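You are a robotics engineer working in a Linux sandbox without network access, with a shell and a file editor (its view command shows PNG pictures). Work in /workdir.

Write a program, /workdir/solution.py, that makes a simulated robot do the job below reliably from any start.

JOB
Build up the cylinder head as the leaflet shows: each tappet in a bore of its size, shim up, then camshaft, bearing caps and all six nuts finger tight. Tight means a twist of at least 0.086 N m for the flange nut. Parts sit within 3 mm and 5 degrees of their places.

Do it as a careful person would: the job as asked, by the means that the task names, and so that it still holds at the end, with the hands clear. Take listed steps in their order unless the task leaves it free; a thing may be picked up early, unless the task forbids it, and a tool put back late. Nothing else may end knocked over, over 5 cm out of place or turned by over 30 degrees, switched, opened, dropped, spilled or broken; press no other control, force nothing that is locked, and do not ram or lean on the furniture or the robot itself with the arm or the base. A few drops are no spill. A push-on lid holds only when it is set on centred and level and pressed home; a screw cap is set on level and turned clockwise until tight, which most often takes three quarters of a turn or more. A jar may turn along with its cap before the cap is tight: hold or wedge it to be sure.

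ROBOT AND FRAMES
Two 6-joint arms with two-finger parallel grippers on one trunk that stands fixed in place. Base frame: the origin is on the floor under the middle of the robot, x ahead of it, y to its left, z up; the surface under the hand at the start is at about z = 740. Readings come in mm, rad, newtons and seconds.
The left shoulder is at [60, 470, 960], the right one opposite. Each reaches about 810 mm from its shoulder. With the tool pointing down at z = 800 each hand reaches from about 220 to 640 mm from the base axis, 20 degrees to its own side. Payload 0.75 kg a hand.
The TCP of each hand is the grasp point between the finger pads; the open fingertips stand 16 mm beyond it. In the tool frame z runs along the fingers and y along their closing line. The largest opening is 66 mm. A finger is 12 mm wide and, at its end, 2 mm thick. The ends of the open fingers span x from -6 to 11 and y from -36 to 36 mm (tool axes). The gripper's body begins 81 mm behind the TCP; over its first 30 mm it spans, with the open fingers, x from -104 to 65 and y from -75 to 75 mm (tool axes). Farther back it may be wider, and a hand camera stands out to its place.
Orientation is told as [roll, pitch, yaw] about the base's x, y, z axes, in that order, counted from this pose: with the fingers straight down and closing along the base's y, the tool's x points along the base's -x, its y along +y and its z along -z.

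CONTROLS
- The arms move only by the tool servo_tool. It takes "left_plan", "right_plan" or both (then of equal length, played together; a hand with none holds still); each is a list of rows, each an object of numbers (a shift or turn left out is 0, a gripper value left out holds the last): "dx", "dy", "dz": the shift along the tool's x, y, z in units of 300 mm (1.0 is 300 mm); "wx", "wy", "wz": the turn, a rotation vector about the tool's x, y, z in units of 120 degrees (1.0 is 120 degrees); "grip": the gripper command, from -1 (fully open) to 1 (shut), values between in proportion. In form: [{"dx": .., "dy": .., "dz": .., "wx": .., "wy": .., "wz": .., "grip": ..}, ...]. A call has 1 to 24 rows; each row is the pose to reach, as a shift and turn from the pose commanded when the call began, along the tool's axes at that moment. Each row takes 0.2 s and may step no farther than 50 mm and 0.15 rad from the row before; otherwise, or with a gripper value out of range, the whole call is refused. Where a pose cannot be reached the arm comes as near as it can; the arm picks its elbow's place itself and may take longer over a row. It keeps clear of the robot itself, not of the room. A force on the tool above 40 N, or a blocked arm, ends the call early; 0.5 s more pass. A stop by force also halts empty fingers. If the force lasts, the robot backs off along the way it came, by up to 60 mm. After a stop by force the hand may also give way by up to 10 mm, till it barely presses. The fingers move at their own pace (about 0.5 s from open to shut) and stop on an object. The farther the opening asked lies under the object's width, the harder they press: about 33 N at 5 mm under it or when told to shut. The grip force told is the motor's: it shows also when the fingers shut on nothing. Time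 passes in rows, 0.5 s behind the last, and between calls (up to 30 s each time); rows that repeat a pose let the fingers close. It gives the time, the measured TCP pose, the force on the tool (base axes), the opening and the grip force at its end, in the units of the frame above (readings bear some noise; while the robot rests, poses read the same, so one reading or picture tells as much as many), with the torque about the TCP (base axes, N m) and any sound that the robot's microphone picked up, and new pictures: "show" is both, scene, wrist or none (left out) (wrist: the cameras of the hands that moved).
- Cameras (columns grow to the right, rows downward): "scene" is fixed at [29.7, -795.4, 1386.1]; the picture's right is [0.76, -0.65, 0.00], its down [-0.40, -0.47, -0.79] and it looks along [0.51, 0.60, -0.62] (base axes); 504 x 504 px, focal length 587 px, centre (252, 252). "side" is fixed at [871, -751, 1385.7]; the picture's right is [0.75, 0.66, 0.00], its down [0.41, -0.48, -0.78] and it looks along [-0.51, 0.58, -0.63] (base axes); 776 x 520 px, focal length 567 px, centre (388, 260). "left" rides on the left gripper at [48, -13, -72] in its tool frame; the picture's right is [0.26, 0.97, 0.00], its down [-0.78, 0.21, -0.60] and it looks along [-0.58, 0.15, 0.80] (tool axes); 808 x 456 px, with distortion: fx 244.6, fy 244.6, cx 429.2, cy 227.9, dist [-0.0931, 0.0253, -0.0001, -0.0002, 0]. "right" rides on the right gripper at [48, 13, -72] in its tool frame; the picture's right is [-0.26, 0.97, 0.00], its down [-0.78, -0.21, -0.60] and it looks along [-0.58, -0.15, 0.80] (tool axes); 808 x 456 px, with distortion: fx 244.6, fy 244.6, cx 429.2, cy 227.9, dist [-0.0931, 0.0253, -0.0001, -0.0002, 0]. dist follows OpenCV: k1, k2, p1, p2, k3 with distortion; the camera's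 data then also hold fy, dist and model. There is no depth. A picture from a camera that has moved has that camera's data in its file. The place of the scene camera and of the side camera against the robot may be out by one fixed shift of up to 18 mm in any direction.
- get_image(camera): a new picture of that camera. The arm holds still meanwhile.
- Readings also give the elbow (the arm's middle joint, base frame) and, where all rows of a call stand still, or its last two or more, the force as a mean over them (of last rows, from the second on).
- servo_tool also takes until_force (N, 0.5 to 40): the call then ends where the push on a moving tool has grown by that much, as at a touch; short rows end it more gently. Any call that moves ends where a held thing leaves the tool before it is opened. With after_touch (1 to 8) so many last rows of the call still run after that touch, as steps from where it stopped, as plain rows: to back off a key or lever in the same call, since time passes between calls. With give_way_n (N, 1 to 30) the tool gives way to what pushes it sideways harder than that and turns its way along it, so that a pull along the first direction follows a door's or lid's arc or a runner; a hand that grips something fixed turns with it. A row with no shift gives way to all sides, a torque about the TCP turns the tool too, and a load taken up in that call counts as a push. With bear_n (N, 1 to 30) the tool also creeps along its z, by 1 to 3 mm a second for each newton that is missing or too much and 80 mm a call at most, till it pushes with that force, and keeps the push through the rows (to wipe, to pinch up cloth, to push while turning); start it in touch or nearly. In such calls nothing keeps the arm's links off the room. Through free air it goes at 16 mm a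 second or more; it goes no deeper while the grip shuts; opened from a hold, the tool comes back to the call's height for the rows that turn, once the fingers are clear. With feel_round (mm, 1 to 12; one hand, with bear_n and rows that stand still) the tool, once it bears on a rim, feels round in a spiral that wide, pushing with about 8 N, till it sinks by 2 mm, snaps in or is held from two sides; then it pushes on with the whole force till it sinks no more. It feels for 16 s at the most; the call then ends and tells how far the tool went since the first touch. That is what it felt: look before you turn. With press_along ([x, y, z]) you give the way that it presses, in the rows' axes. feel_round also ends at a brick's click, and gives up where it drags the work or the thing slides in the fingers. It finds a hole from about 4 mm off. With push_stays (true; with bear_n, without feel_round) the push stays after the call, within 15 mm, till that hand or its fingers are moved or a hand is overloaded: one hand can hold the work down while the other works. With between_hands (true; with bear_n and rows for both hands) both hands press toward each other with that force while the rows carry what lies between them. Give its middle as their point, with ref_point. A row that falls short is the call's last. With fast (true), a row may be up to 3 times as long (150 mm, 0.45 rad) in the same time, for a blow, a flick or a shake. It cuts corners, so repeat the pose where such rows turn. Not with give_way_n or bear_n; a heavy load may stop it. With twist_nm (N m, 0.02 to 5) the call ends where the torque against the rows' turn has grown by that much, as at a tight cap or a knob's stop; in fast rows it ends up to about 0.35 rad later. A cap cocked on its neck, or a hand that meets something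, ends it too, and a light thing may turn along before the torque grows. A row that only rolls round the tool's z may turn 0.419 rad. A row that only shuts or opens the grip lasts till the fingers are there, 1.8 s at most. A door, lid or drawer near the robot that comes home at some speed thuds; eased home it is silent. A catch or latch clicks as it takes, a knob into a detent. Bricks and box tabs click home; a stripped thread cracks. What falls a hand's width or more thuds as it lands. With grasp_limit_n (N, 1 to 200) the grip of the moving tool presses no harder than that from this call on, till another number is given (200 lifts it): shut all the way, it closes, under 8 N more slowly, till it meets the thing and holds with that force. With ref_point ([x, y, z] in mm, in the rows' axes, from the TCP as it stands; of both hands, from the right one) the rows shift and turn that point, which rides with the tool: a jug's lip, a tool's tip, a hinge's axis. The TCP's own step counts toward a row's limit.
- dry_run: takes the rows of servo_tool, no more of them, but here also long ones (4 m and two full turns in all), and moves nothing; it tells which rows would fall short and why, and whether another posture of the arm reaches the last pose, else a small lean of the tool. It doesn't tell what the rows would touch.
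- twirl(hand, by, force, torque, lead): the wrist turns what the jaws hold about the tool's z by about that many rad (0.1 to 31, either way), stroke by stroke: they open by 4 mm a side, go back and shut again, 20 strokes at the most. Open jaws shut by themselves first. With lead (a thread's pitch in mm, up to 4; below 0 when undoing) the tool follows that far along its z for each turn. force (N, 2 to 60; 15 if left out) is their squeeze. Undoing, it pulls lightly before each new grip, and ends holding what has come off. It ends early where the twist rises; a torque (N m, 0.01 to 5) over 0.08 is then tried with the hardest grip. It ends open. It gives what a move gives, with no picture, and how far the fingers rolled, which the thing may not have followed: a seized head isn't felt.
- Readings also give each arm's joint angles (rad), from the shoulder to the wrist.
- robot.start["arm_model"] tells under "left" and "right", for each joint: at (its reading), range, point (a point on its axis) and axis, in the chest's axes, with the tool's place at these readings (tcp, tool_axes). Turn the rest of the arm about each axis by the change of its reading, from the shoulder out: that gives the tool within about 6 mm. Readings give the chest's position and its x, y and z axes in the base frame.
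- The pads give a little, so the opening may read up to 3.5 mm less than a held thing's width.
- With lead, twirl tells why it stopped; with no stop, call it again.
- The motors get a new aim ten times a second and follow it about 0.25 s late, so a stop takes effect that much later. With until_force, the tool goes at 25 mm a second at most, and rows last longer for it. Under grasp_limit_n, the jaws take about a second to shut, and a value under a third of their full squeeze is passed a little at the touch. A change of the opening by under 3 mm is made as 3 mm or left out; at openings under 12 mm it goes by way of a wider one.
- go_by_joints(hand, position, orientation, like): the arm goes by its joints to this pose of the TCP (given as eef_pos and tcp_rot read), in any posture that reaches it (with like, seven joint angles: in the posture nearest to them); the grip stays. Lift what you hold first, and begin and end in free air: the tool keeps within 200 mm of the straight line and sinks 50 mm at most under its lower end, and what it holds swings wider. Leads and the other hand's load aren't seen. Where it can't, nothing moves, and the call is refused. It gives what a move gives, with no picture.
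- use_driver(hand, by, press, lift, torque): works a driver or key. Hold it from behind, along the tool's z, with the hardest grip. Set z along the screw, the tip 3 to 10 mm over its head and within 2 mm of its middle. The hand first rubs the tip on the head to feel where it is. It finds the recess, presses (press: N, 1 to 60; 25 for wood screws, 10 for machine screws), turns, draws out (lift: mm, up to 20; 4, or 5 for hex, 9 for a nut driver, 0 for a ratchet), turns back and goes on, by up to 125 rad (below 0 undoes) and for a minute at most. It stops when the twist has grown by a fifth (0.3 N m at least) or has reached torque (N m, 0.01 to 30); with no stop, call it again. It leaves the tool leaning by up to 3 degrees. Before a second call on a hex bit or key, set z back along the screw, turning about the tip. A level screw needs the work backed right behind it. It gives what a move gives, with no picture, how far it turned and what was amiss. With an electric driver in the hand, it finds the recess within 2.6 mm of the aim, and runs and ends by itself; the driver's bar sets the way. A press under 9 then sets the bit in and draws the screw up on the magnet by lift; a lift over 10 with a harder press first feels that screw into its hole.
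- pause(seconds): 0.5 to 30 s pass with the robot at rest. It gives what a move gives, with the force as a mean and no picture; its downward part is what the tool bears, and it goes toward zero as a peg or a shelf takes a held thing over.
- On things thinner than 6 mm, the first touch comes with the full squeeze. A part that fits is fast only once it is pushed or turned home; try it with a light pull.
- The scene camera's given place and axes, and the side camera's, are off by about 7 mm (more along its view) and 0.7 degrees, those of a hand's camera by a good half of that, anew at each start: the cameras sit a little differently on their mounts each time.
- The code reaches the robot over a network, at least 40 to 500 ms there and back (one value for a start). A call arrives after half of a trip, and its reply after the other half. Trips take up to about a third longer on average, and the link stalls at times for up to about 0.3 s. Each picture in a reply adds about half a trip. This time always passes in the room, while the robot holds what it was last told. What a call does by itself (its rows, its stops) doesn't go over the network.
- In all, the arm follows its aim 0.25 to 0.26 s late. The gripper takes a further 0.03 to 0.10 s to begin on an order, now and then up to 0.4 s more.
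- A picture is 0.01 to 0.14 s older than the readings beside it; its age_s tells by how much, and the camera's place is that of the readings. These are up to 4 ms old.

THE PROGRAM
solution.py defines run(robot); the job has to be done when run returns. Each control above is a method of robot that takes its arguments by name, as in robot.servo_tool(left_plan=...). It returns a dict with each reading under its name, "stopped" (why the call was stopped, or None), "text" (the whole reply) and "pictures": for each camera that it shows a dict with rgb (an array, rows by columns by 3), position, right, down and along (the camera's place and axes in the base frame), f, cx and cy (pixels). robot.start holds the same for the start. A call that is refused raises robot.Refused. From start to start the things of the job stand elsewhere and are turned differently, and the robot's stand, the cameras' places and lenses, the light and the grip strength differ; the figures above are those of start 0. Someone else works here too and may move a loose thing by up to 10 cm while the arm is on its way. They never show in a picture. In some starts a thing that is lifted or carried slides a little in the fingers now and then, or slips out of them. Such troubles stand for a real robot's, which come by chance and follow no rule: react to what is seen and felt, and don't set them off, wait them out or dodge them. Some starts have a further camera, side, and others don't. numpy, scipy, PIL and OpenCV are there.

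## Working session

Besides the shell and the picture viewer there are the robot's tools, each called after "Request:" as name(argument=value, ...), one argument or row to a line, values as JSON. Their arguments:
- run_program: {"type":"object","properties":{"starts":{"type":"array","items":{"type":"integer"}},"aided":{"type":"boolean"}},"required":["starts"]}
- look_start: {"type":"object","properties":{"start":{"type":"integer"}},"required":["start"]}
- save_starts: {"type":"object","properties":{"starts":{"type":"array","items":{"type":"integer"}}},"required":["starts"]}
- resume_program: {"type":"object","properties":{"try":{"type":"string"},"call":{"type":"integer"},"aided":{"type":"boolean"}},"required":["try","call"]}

Start 0 reads:
time: 0.0
left_eef_pos: [289.6, -6.3, 1010.3]
left_tcp_rot: [0.016, 0.009, -0.002]
left_wrist_force: [1.2, -1.2, 0.4]
left_moment: [0.03, 0.01, -0.01]
left_grip_width: 66.0
left_finger_force: 0.0
left_joint angles: [1.121, 0.695, 0.0, 0.684, 0.002, 1.78, 1.119]
left_elbow: [163.0, 256.1, 1153.0]
right_eef_pos: [345.9, -364.3, 1119.7]
right_tcp_rot: [-0.002, 0.007, 0.002]
right_wrist_force: [0.5, 0.1, -0.9]
right_moment: [0.02, 0.02, -0.02]
right_grip_width: 66.0
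right_finger_force: 0.0
right_joint angles: [0.354, -0.159, 0.0, 1.55, 0.0, 1.759, 0.353]
right_elbow: [69.9, -465.9, 1266.1]
chest position: [-0.1, -0.1, 959.9]
chest axes: [[1.0, 0.0, 0.0], [0.0, 1.0, 0.0], [0.0, 0.0, 1.0]]
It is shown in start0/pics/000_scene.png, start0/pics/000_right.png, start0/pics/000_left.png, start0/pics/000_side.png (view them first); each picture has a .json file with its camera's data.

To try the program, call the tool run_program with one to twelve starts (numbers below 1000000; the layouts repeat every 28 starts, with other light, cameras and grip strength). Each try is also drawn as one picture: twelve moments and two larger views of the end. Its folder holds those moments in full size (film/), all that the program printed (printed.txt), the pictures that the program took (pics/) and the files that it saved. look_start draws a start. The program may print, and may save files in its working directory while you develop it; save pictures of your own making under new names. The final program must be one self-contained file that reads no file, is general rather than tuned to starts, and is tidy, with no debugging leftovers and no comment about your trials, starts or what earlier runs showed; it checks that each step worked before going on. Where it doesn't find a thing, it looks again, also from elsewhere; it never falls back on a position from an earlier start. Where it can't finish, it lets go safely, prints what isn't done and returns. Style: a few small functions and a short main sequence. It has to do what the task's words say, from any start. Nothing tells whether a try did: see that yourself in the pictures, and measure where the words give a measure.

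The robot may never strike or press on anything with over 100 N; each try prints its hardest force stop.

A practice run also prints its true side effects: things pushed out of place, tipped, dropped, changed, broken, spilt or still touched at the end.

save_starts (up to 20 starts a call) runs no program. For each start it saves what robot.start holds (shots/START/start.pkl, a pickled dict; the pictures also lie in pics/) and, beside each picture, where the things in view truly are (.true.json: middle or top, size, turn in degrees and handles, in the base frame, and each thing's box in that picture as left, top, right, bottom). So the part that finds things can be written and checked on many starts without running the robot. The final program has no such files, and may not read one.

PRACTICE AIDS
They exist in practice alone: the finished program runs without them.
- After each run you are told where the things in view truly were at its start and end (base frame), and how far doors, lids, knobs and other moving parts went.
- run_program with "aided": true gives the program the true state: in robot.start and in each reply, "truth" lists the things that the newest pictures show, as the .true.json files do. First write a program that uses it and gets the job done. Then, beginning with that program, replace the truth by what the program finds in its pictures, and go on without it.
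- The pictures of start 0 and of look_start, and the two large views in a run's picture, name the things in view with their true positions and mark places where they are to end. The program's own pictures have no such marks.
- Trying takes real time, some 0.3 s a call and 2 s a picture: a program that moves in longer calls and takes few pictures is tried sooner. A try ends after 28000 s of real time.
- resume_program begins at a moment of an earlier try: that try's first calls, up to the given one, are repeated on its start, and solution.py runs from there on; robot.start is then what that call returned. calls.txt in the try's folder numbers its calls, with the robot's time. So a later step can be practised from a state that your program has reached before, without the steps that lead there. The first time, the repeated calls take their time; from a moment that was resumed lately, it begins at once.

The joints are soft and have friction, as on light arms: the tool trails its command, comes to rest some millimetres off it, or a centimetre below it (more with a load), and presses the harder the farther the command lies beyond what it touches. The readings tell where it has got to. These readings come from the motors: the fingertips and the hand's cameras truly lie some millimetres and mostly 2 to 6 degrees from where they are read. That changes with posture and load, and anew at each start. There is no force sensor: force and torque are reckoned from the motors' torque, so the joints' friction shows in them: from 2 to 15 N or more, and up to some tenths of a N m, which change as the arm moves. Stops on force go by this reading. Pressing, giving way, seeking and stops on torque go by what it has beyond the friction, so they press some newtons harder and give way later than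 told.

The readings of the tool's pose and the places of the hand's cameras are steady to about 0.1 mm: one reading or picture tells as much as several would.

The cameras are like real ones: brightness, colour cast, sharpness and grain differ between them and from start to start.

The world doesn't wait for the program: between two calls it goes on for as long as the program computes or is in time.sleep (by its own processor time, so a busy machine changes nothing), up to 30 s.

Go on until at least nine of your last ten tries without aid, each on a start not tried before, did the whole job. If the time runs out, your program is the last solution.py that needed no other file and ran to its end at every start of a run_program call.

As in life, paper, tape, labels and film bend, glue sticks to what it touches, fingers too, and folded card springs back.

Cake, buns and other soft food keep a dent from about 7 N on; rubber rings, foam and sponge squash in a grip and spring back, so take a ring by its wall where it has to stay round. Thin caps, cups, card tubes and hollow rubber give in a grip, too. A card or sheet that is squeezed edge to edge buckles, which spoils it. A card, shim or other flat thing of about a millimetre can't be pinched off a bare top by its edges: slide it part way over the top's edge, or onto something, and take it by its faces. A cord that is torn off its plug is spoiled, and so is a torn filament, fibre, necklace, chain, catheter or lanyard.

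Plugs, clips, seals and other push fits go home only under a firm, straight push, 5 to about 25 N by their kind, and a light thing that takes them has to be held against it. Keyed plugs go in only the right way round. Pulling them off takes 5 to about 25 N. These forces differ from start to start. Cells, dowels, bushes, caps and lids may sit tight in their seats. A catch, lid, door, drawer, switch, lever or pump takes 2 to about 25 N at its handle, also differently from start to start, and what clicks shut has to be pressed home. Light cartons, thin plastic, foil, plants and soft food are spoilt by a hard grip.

```bash
cd /workdir; ls -laR . | head -60; cat start0/pics/*.json | head -150; nproc; free -g; python3 -V; pip list 2>/dev/null
```

```text
.:
total 16
drwxr-xr-x  4 agent agent 4096 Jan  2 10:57 .
drwxr-xr-x 22 root  root  4096 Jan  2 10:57 ..
drwxr-xr-x  2 agent agent 4096 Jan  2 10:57 pics
drwxr-xr-x  3 agent agent 4096 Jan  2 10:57 start0

./pics:
total 8
drwxr-xr-x 2 agent agent 4096 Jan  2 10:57 .
drwxr-xr-x 4 agent agent 4096 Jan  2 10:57 ..

./start0:
total 12
drwxr-xr-x 3 agent agent 4096 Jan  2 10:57 .
drwxr-xr-x 4 agent agent 4096 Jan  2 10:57 ..
drwxr-xr-x 2 agent agent 4096 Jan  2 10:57 pics

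./start0/pics:
total 2052
drwxr-xr-x 2 agent agent   4096 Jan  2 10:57 .
drwxr-xr-x 3 agent agent   4096 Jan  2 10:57 ..
-rw-r--r-- 1 agent agent    276 Jan  1  1970 000_left.json
-rw-r--r-- 1 agent agent 555769 Jan  1  1970 000_left.png
-rw-r--r-- 1 agent agent    278 Jan  1  1970 000_right.json
-rw-r--r-- 1 agent agent 487620 Jan  1  1970 000_right.png
-rw-r--r-- 1 agent agent    191 Jan  1  1970 000_scene.json
-rw-r--r-- 1 agent agent 449537 Jan  1  1970 000_scene.png
-rw-r--r-- 1 agent agent    195 Jan  1  1970 000_side.json
-rw-r--r-- 1 agent agent 574810 Jan  1  1970 000_side.png
{"position": [242.2, -19.9, 1082.0], "right": [-0.2531, 0.9672, 0.0177], "down": [0.7818, 0.1937, 0.5927], "along": [0.5698, 0.1639, -0.8053], "f": 244.6, "cx": 429.2, "cy": 227.9, "fy": 244.6, "dist": [-0.0931, 0.0253, -0.0001, -0.0002, 0], "model": "radial", "age_s": 0.028}{"position": [298.7, -351.3, 1192.1], "right": [0.2553, 0.9669, -0.0029], "down": [0.7806, -0.2044, 0.5906], "along": [0.5704, -0.1531, -0.807], "f": 244.6, "cx": 429.2, "cy": 227.9, "fy": 244.6, "dist": [-0.0931, 0.0253, -0.0001, -0.0002, 0], "model": "radial", "age_s": 0.028}{"position": [29.7, -795.4, 1386.1], "right": [0.761, -0.6487, 0.0], "down": [-0.399, -0.4681, -0.7885], "along": [0.5115, 0.6, -0.6151], "f": 586.8, "cx": 252.0, "cy": 252.0, "age_s": 0.031}{"position": [871.0, -751.0, 1385.7], "right": [0.7535, 0.6575, 0.0], "down": [0.4147, -0.4752, -0.776], "along": [-0.5103, 0.5847, -0.6307], "f": 567.2, "cx": 388.0, "cy": 260.0, "age_s": 0.027}2
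               total        used        free      shared  buff/cache   available
Mem:               3           0           3           0           0           3
Swap:              0           0           0
Python 3.13.15
```

View /workdir/start0/pics/000_scene.png

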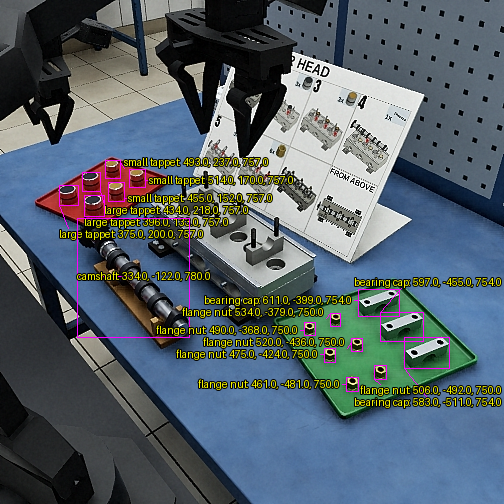

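View /workdir/start0/pics/000_right.png

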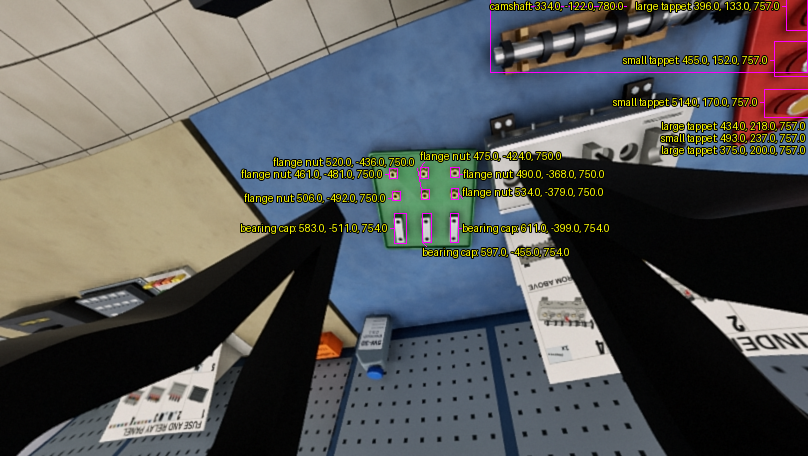

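View /workdir/start0/pics/000_left.png

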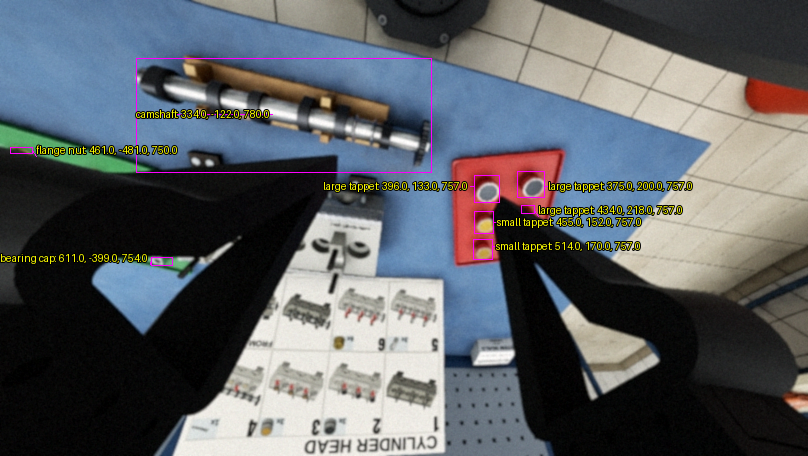

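View /workdir/start0/pics/000_side.png

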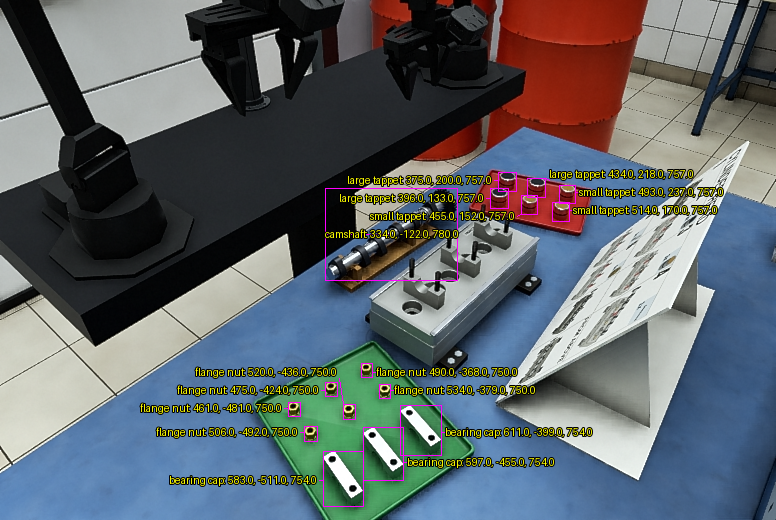

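Request:
save_starts(
  starts=[0,1,2,3,4,5,6,7,8,9,10,11,12,13],
)

```text
shots/0: start.pkl, pics/000_scene.true.json, pics/000_right.true.json, pics/000_left.true.json, pics/000_side.true.json
shots/1: start.pkl, pics/000_scene.true.json, pics/000_right.true.json, pics/000_left.true.json, pics/000_side.true.json
shots/2: start.pkl, pics/000_scene.true.json, pics/000_right.true.json, pics/000_left.true.json, pics/000_side.true.json
shots/3: start.pkl, pics/000_scene.true.json, pics/000_right.true.json, pics/000_left.true.json, pics/000_side.true.json
shots/4: start.pkl, pics/000_scene.true.json, pics/000_right.true.json, pics/000_left.true.json, pics/000_side.true.json
shots/5: start.pkl, pics/000_scene.true.json, pics/000_right.true.json, pics/000_left.true.json, pics/000_side.true.json
shots/6: start.pkl, pics/000_scene.true.json, pics/000_right.true.json, pics/000_left.true.json, pics/000_side.true.json
shots/7: start.pkl, pics/000_scene.true.json, pics/000_right.true.json, pics/000_left.true.json, pics/000_side.true.json
shots/8: start.pkl, pics/000_scene.true.json, pics/000_right.true.json, pics/000_left.true.json, pics/000_side.true.json
shots/9: start.pkl, pics/000_scene.true.json, pics/000_right.true.json, pics/000_left.true.json, pics/000_side.true.json
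shots/10: start.pkl, pics/000_scene.true.json, pics/000_right.true.json, pics/000_left.true.json, pics/000_side.true.json
shots/11: start.pkl, pics/000_scene.true.json, pics/000_right.true.json, pics/000_left.true.json, pics/000_side.true.json
shots/12: start.pkl, pics/000_scene.true.json, pics/000_right.true.json, pics/000_left.true.json, pics/000_side.true.json
shots/13: start.pkl, pics/000_scene.true.json, pics/000_right.true.json, pics/000_left.true.json, pics/000_side.true.json
```

```bash
cd /workdir; ls -R shots | head -40; python3 -c "
import numpy, scipy, cv2, PIL
print(numpy.__version__, scipy.__version__, cv2.__version__, PIL.__version__)
"; python3 -c "import torch" ; python3 -c "import sklearn"; python3 -c "import matplotlib"; which gcc g++ cc; python3 -c "help('modules')" 2>/dev/null | head -90
```

```text
shots:
0
1
10
11
12
13
2
3
4
5
6
7
8
9

shots/0:
pics
start.pkl

shots/0/pics:
000_left.json
000_left.png
000_left.true.json
000_right.json
000_right.png
000_right.true.json
000_scene.json
000_scene.png
000_scene.true.json
000_side.json
000_side.png
000_side.true.json

shots/1:
pics
start.pkl

shots/1/pics:
000_left.json
2.3.5 1.16.1 4.12.0 12.3.0

Please wait a moment while I gather a list of all available modules...

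OpenGL              _stat               fcntl               readline
PIL                 _statistics         filecmp             reprlib
__future__          _string             fileinput           resource
__hello__           _strptime           fnmatch             rlcompleter
__phello__          _struct             fractions           robot_link
_abc                _suggestions        fsspec              runpy
_aix_support        _symtable           ftplib              sched
_android_support    _sysconfig          functools           scipy
_apple_support      _sysconfigdata__linux_x86_64-linux-gnu gc                  secrets
_ast                _testbuffer         genericpath         select
_asyncio            _testcapi           getopt              selectors
_bisect             _testclinic         getpass             shelve
_blake2             _testclinic_limited gettext             shlex
_bz2                _testexternalinspection glfw                shutil
_codecs             _testimportmultiple glob                signal
_codecs_cn          _testinternalcapi   graphlib            site
_codecs_hk          _testlimitedcapi    grp                 smtplib
_codecs_iso2022     _testmultiphase     gzip                socket
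_codecs_jp          _testsinglephase    hashlib             socketserver
_codecs_kr          _thread             heapq               sqlite3
_codecs_tw          _threading_local    hmac                sre_compile
_collections        _tokenize           html                sre_constants
_collections_abc    _tracemalloc        http                sre_parse
_colorize           _typing             idlelib             ssl
_compat_pickle      _uuid               imaplib             stat
_compression        _warnings           importlib           statistics
_contextvars        _weakref            importlib_resources string
_csv                _weakrefset         inspect             stringprep
_ctypes             _xxtestfuzz         io                  struct
_ctypes_test        _zoneinfo           ipaddress           subprocess
_curses             abc                 itertools           symtable
_curses_panel       absl                json                sys
_datetime           antigravity         keyword             sysconfig
_dbm                argparse            linecache           syslog
_decimal            array               locale              tabnanny
_elementtree        ast                 logging             tarfile
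_functools          asyncio             lzma                tempfile
_gdbm               atexit              mailbox             termios
_hashlib            base64              marshal             test
_heapq              bdb                 math                textwrap
_imp                binascii            mimetypes           this
_interpchannels     bisect              mmap                threading
_interpqueues       builtins            modulefinder        time
_interpreters       bz2                 mujoco              timeit
_io                 cProfile            multiprocessing     tkinter
_ios_support        calendar            netrc               token
_json               cmath               ntpath              tokenize
_locale             cmd                 nturl2path          tomllib
_lsprof             code                numbers             trace
_lzma               codecs              numpy               traceback
_markupbase         codeop              opcode              tracemalloc
_md5                collections         operator            tty
_multibytecodec     colorsys            optparse            turtle
_multiprocessing    compileall          os                  turtledemo
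_opcode             concurrent          pathlib             types
_opcode_metadata    configparser        pdb                 typing
_operator           contextlib          pickle              typing_extensions
_osx_support        contextvars         pickletools         unicodedata
_pickle             copy                pkgutil             unittest
_posixshmem         copyreg             platform            urllib
_posixsubprocess    csv                 plistlib            uuid
_py_abc             ctypes              poplib              venv
_pydatetime         curses              posix               warnings
_pydecimal          cv2                 posixpath           wave
_pyio               dataclasses         pprint              weakref
_pylong             datetime            profile             webbrowser
_pyrepl             dbm                 pstats              wsgiref
_queue              decimal             pty                 xml
_random             difflib             pwd                 xmlrpc
_sha1               dis                 py_compile          xxlimited
_sha2               doctest             pyclbr              xxlimited_35
_sha3               email               pydoc               xxsubtype
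_signal             encodings           pydoc_data          zipapp
_sitebuiltins       ensurepip           pyexpat             zipfile
_socket             enum                queue               zipimport
_sqlite3            errno               quopri              zipp
_sre                etils               random              zlib
_ssl                faulthandler        re                  zoneinfo

Enter any module name to get more help.  Or, type "modules spam" to search
for modules whose name or summary contain the string "spam".
Traceback (most recent call last):
  File "<string>", line 1, in <module>
    import torch
ModuleNotFoundError: No module named 'torch'
Traceback (most recent call last):
  File "<string>", line 1, in <module>
    import sklearn
ModuleNotFoundError: No module named 'sklearn'
Traceback (most recent call last):
  File "<string>", line 1, in <module>
    import matplotlib
ModuleNotFoundError: No module named 'matplotlib'
which: no gcc in (/usr/local/sbin:/usr/local/bin:/usr/sbin:/usr/bin:/sbin:/bin)
which: no g++ in (/usr/local/sbin:/usr/local/bin:/usr/sbin:/usr/bin:/sbin:/bin)
which: no cc in (/usr/local/sbin:/usr/local/bin:/usr/sbin:/usr/bin:/sbin:/bin)
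```

```bash
cd /workdir; cat shots/0/pics/000_scene.true.json; echo; python3 -c "
import pickle
d=pickle.load(open('shots/0/start.pkl','rb'))
for k,v in d.items():
    if k=='pictures':
        for c,p in v.items(): print(c,{a:(b if a!='rgb' else b.shape) for a,b in p.items()})
    else: print(k,repr(v))
"
```

```text
{"time_s": 0.0, "things": [{"name": "large tappet", "centre": [434.0, 218.0, 757.0], "size": [33.0, 33.0, 27.0], "yaw": -73.0, "tilt": 0, "foot_top_z": [744.0, 771.0], "box": [82, 172, 100, 191]}, {"name": "small tappet", "centre": [455.0, 152.0, 757.0], "size": [28.0, 28.0, 27.0], "yaw": -73.0, "tilt": 0, "foot_top_z": [744.0, 771.0], "box": [108, 182, 124, 201]}, {"name": "large tappet", "centre": [396.0, 133.0, 757.0], "size": [33.0, 33.0, 27.0], "yaw": -73.0, "tilt": 0, "foot_top_z": [744.0, 771.0], "box": [84, 195, 104, 216]}, {"name": "small tappet", "centre": [493.0, 237.0, 757.0], "size": [28.0, 28.0, 27.0], "yaw": -73.0, "tilt": 0, "foot_top_z": [744.0, 771.0], "box": [105, 160, 120, 178]}, {"name": "large tappet", "centre": [375.0, 200.0, 757.0], "size": [33.0, 33.0, 27.0], "yaw": -73.0, "tilt": 0, "foot_top_z": [744.0, 771.0], "box": [59, 185, 78, 205]}, {"name": "small tappet", "centre": [514.0, 170.0, 757.0], "size": [28.0, 28.0, 27.0], "yaw": -73.0, "tilt": 0, "foot_top_z": [744.0, 771.0], "box": [129, 169, 145, 187]}, {"name": "camshaft", "centre": [334.0, -122.0, 780.0], "size": [307.0, 58.0, 58.0], "yaw": -93.0, "tilt": 0, "foot_top_z": [751.0, 809.0], "box": [77, 218, 189, 337]}, {"name": "bearing cap", "centre": [611.0, -399.0, 754.0], "size": [16.0, 62.0, 20.0], "yaw": -104.0, "tilt": 0, "foot_top_z": [744.0, 764.0], "box": [358, 289, 399, 316]}, {"name": "bearing cap", "centre": [597.0, -455.0, 754.0], "size": [16.0, 62.0, 20.0], "yaw":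 -104.0, "tilt": 0, "foot_top_z": [744.0, 764.0], "box": [380, 312, 423, 341]}, {"name": "bearing cap", "centre": [583.0, -511.0, 754.0], "size": [16.0, 62.0, 20.0], "yaw": -104.0, "tilt": 0, "foot_top_z": [744.0, 764.0], "box": [404, 337, 449, 368]}, {"name": "flange nut", "centre": [534.0, -379.0, 750.0], "size": [15.0, 15.0, 12.0], "yaw": -104.0, "tilt": 0, "foot_top_z": [744.0, 756.0], "box": [330, 313, 340, 326]}, {"name": "flange nut", "centre": [490.0, -368.0, 750.0], "size": [15.0, 15.0, 12.0], "yaw": -104.0, "tilt": 0, "foot_top_z": [744.0, 756.0], "box": [304, 322, 315, 335]}, {"name": "flange nut", "centre": [520.0, -436.0, 750.0], "size": [15.0, 15.0, 12.0], "yaw": -104.0, "tilt": 0, "foot_top_z": [744.0, 756.0], "box": [351, 338, 362, 351]}, {"name": "flange nut", "centre": [475.0, -424.0, 750.0], "size": [15.0, 15.0, 12.0], "yaw": -104.0, "tilt": 0, "foot_top_z": [744.0, 756.0], "box": [324, 348, 335, 362]}, {"name": "flange nut", "centre": [506.0, -492.0, 750.0], "size": [15.0, 15.0, 12.0], "yaw": -104.0, "tilt": 0, "foot_top_z": [744.0, 756.0], "box": [374, 365, 386, 379]}, {"name": "flange nut", "centre": [461.0, -481.0, 750.0], "size": [15.0, 15.0, 12.0], "yaw": -104.0, "tilt": 0, "foot_top_z": [744.0, 756.0], "box": [346, 377, 358, 391]}]}
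stopped None
text 'time: 0.0\nleft_eef_pos: [289.6, -6.3, 1010.3]\nleft_tcp_rot: [0.016, 0.009, -0.002]\nleft_wrist_force: [1.2, -1.2, 0.4]\nleft_moment: [0.03, 0.01, -0.01]\nleft_grip_width: 66.0\nleft_finger_force: 0.0\nleft_joint angles: [1.121, 0.695, 0.0, 0.684, 0.002, 1.78, 1.119]\nleft_elbow: [163.0, 256.1, 1153.0]\nright_eef_pos: [345.9, -364.3, 1119.7]\nright_tcp_rot: [-0.002, 0.007, 0.002]\nright_wrist_force: [0.5, 0.1, -0.9]\nright_moment: [0.02, 0.02, -0.02]\nright_grip_width: 66.0\nright_finger_force: 0.0\nright_joint angles: [0.354, -0.159, 0.0, 1.55, 0.0, 1.759, 0.353]\nright_elbow: [69.9, -465.9, 1266.1]\nchest position: [-0.1, -0.1, 959.9]\nchest axes: [[1.0, 0.0, 0.0], [0.0, 1.0, 0.0], [0.0, 0.0, 1.0]]'
time 0.0
left_eef_pos [289.6, -6.3, 1010.3]
left_tcp_rot [0.016, 0.009, -0.002]
left_wrist_force [1.2, -1.2, 0.4]
left_moment [0.03, 0.01, -0.01]
left_grip_width 66.0
left_finger_force 0.0
left_joint angles [1.121, 0.695, 0.0, 0.684, 0.002, 1.78, 1.119]
left_elbow [163.0, 256.1, 1153.0]
right_eef_pos [345.9, -364.3, 1119.7]
right_tcp_rot [-0.002, 0.007, 0.002]
right_wrist_force [0.5, 0.1, -0.9]
right_moment [0.02, 0.02, -0.02]
right_grip_width 66.0
right_finger_force 0.0
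right_joint angles [0.354, -0.159, 0.0, 1.55, 0.0, 1.759, 0.353]
right_elbow [69.9, -465.9, 1266.1]
chest position [-0.1, -0.1, 959.9]
chest axes [[1.0, 0.0, 0.0], [0.0, 1.0, 0.0], [0.0, 0.0, 1.0]]
scene {'position': array([  29.7, -795.4, 1386.1]), 'right': array([ 0.761 , -0.6487,  0.    ]), 'down': array([-0.399 , -0.4681, -0.7885]), 'along': array([ 0.5115,  0.6   , -0.6151]), 'f': 586.8, 'cx': 252.0, 'cy': 252.0, 'age_s': 0.031, 'rgb': (504, 504, 3)}
right {'position': array([ 298.7, -351.3, 1192.1]), 'right': array([ 0.2553,  0.9669, -0.0029]), 'down': array([ 0.7806, -0.2044,  0.5906]), 'along': array([ 0.5704, -0.1531, -0.807 ]), 'f': 244.6, 'cx': 429.2, 'cy': 227.9, 'fy': 244.6, 'dist': array([-0.0931,  0.0253, -0.0001, -0.0002,  0.    ]), 'model': 'radial', 'age_s': 0.028, 'rgb': (456, 808, 3)}
left {'position': array([ 242.2,  -19.9, 1082. ]), 'right': array([-0.2531,  0.9672,  0.0177]), 'down': array([0.7818, 0.1937, 0.5927]), 'along': array([ 0.5698,  0.1639, -0.8053]), 'f': 244.6, 'cx': 429.2, 'cy': 227.9, 'fy': 244.6, 'dist': array([-0.0931,  0.0253, -0.0001, -0.0002,  0.    ]), 'model': 'radial', 'age_s': 0.028, 'rgb': (456, 808, 3)}
side {'position': array([ 871. , -751. , 1385.7]), 'right': array([0.7535, 0.6575, 0.    ]), 'down': array([ 0.4147, -0.4752, -0.776 ]), 'along': array([-0.5103,  0.5847, -0.6307]), 'f': 567.2, 'cx': 388.0, 'cy': 260.0, 'age_s': 0.027, 'rgb': (520, 776, 3)}
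arm_model {'left': {'at': [1.12102, 0.69377, 0.0, 0.68417, 0.00157, 1.78093, 1.11858], 'range': [[-3.05433, 3.05433], [-1.81514, 1.22173], [0.0, 0.0], [0.03491, 3.10669], [-3.05433, 3.05433], [-1.8326, 2.19911], [-3.05433, 3.05433]], 'point': [[60.0, 470.0, -48.1], [60.0, 470.0, 0.0], [60.0, 470.0, 0.0], [163.3, 256.0, 192.6], [248.7, 79.2, 230.9], [291.3, -9.1, 250.1], [290.4, -7.6, 145.3]], 'axis': [[0.0, 0.0, -1.0], [0.9005, 0.4348, 0.0], [0.0, 0.0, 0.0], [0.9005, 0.4348, 0.0], [-0.4267, 0.8838, -0.1917], [0.9007, 0.4345, -0.0015], [0.0089, -0.0149, 0.9999]], 'slides': [False, False, False, False, False, False, False], 'tcp': [289.6, -6.2, 50.4], 'tool_axes': [[-1.0, 0.0019, 0.0081], [0.002, 0.9999, 0.0148], [-0.0081, 0.0149, -0.9999]]}, 'right': {'at': [0.35413, -0.15952, 0.0, 1.55055, 0.0007, 1.75859, 0.35186], 'range': [[-3.05433, 3.05433], [-1.81514, 1.22173], [0.0, 0.0], [0.03491, 3.10669], [-3.05433, 3.05433], [-1.8326, 2.19911], [-3.05433, 3.05433]], 'point': [[60.0, -470.0, -48.0], [60.0, -470.0, 0.0], [60.0, -470.0, 0.0], [70.4, -466.1, 305.7], [255.0, -397.9, 341.4], [347.3, -363.8, 359.3], [346.5, -364.0, 254.6]], 'axis': [[0.0, 0.0, 1.0], [-0.3468, 0.9379, 0.0], [0.0, 0.0, 0.0], [-0.3468, 0.9379, 0.0], [0.9228, 0.3412, 0.1788], [-0.347, 0.9379, 0.0007], [-0.0077, -0.0021, -1.0]], 'slides': [False, False, False, False, False, False, False], 'tcp': [345.8, -364.2, 159.6], 'tool_axes': [[-1.0, -0.0016, 0.0069], [-0.0016, 1.0, -0.002], [-0.0069, -0.0021, -1.0]]}}
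```

```bash
cd /workdir; mkdir -p tmp; python3 -c "
import cv2, numpy as np
ims=[cv2.imread(f'shots/{i}/pics/000_scene.png') for i in range(12)]
print([i.shape for i in ims])
ims=[cv2.resize(i,(504,504)) for i in ims]
cv2.imwrite('tmp/a.png',np.vstack([np.hstack(ims[r*4:r*4+4]) for r in range(3)]))
"
```

```text
[(504, 504, 3), (504, 504, 3), (504, 504, 3), (504, 504, 3), (504, 504, 3), (504, 504, 3), (504, 504, 3), (504, 504, 3), (504, 504, 3), (504, 504, 3), (504, 504, 3), (504, 504, 3)]
```

View /workdir/tmp/a.png

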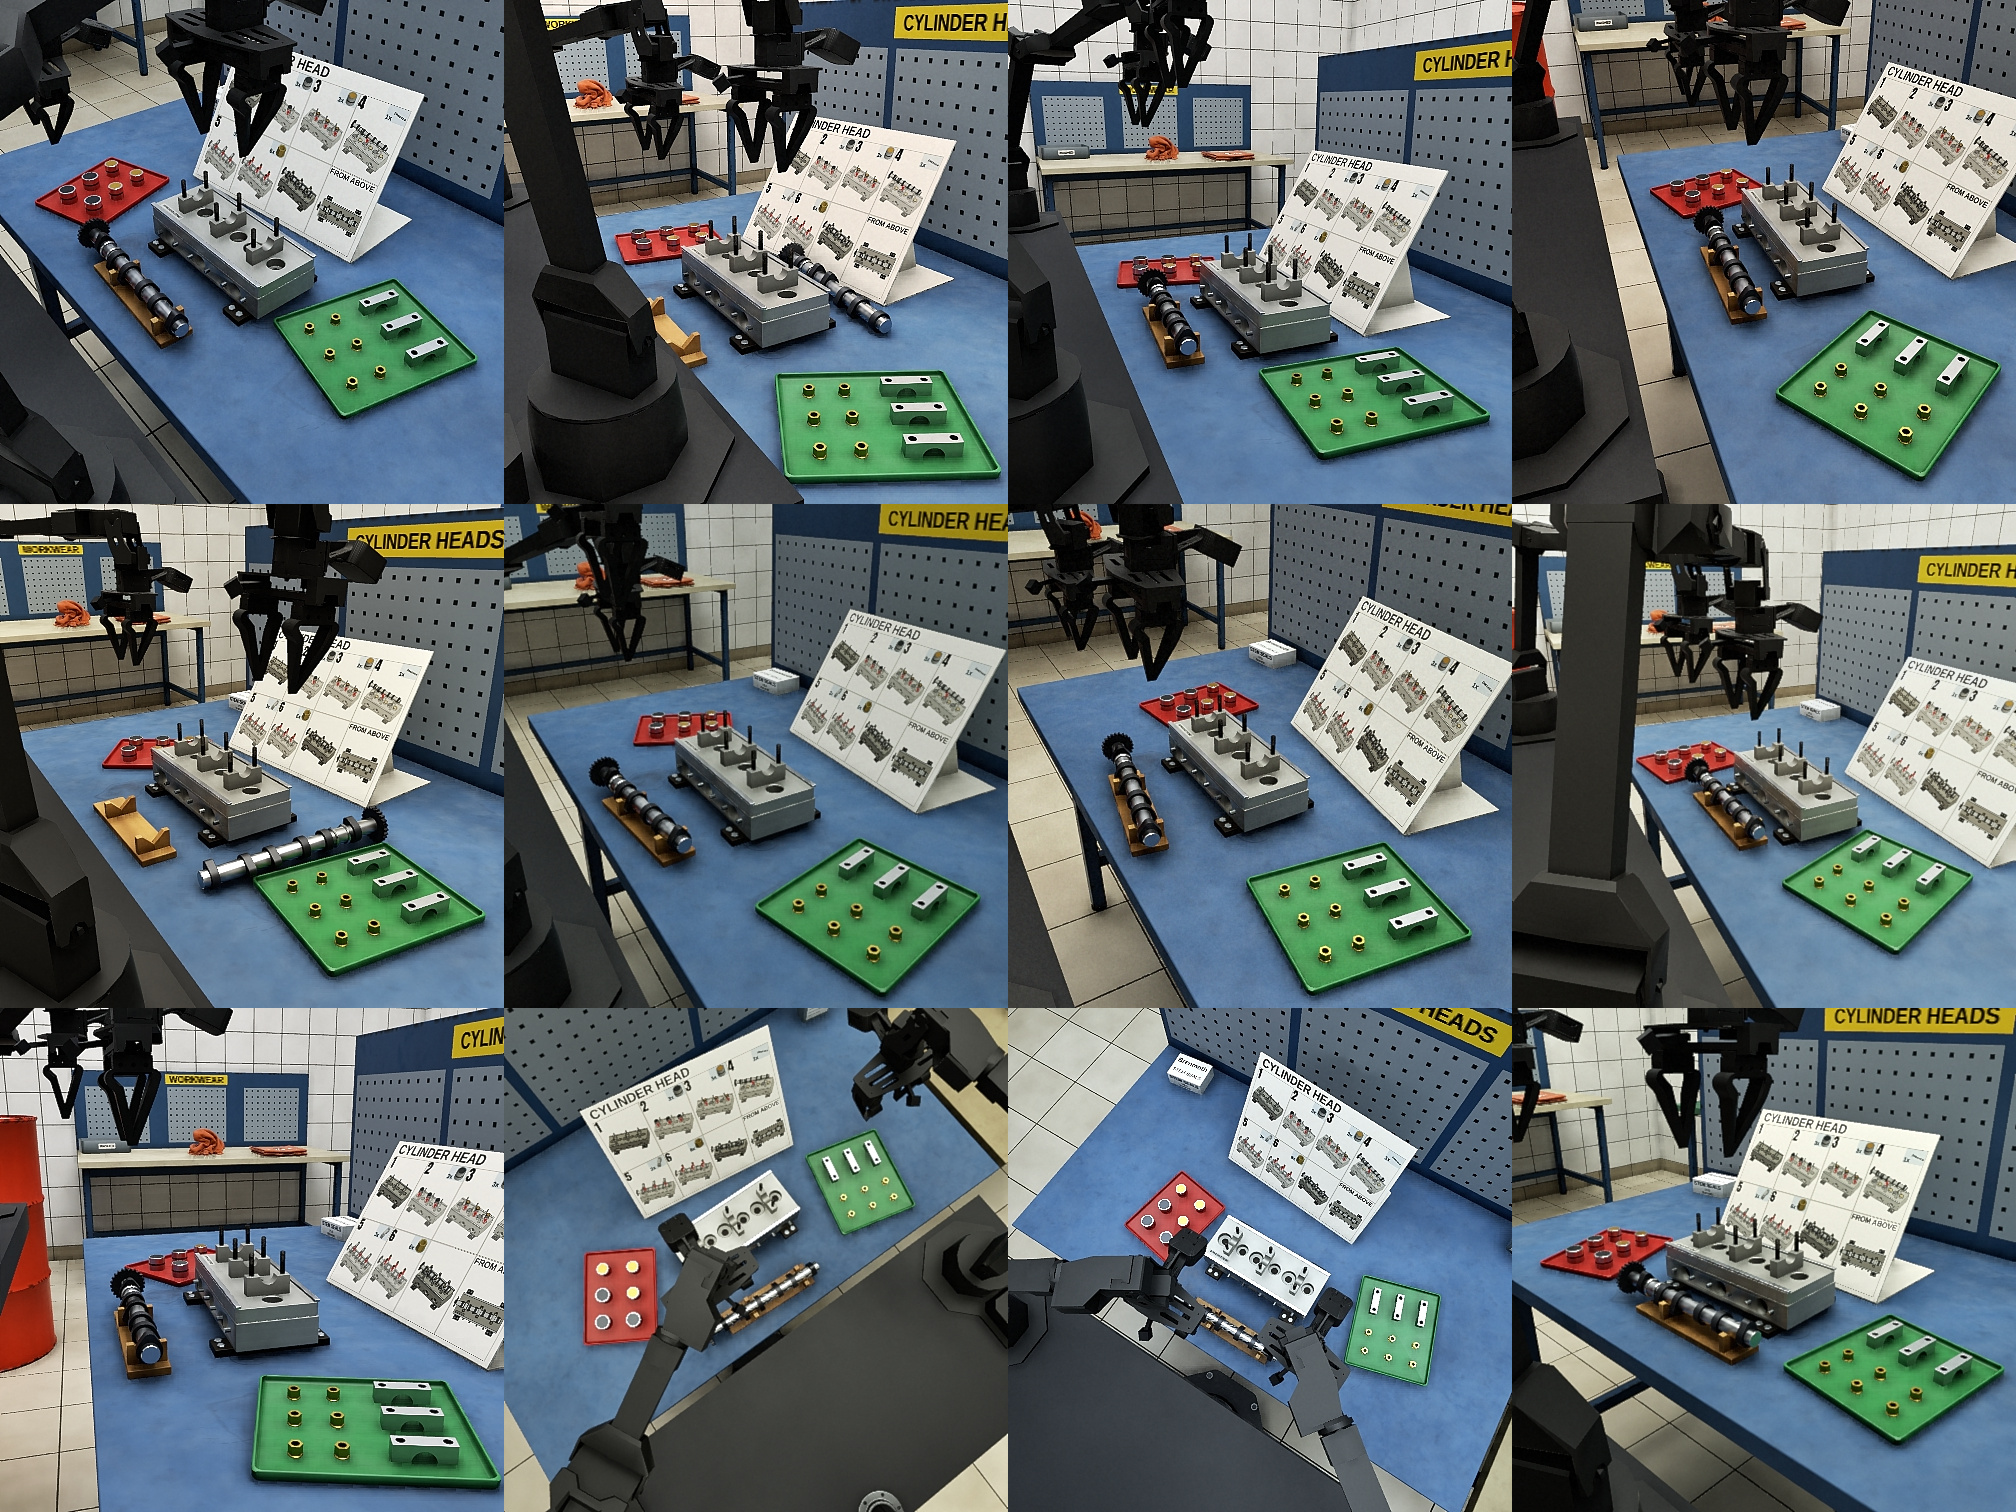

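Request:
save_starts(
  starts=[14,15,16,17,18,19,20,21,22,23,24,25,26,27],
)

```text
shots/14: start.pkl, pics/000_scene.true.json, pics/000_right.true.json, pics/000_left.true.json, pics/000_side.true.json
shots/15: start.pkl, pics/000_scene.true.json, pics/000_right.true.json, pics/000_left.true.json, pics/000_side.true.json
shots/16: start.pkl, pics/000_scene.true.json, pics/000_right.true.json, pics/000_left.true.json, pics/000_side.true.json
shots/17: start.pkl, pics/000_scene.true.json, pics/000_right.true.json, pics/000_left.true.json, pics/000_side.true.json
shots/18: start.pkl, pics/000_scene.true.json, pics/000_right.true.json, pics/000_left.true.json, pics/000_side.true.json
shots/19: start.pkl, pics/000_scene.true.json, pics/000_right.true.json, pics/000_left.true.json, pics/000_side.true.json
shots/20: start.pkl, pics/000_scene.true.json, pics/000_right.true.json, pics/000_left.true.json, pics/000_side.true.json
shots/21: start.pkl, pics/000_scene.true.json, pics/000_right.true.json, pics/000_left.true.json, pics/000_side.true.json
shots/22: start.pkl, pics/000_scene.true.json, pics/000_right.true.json, pics/000_left.true.json, pics/000_side.true.json
shots/23: start.pkl, pics/000_scene.true.json, pics/000_right.true.json, pics/000_left.true.json, pics/000_side.true.json
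shots/24: start.pkl, pics/000_scene.true.json, pics/000_right.true.json, pics/000_left.true.json, pics/000_side.true.json
shots/25: start.pkl, pics/000_scene.true.json, pics/000_right.true.json, pics/000_left.true.json, pics/000_side.true.json
shots/26: start.pkl, pics/000_scene.true.json, pics/000_right.true.json, pics/000_left.true.json, pics/000_side.true.json
shots/27: start.pkl, pics/000_scene.true.json, pics/000_right.true.json, pics/000_left.true.json, pics/000_side.true.json
```

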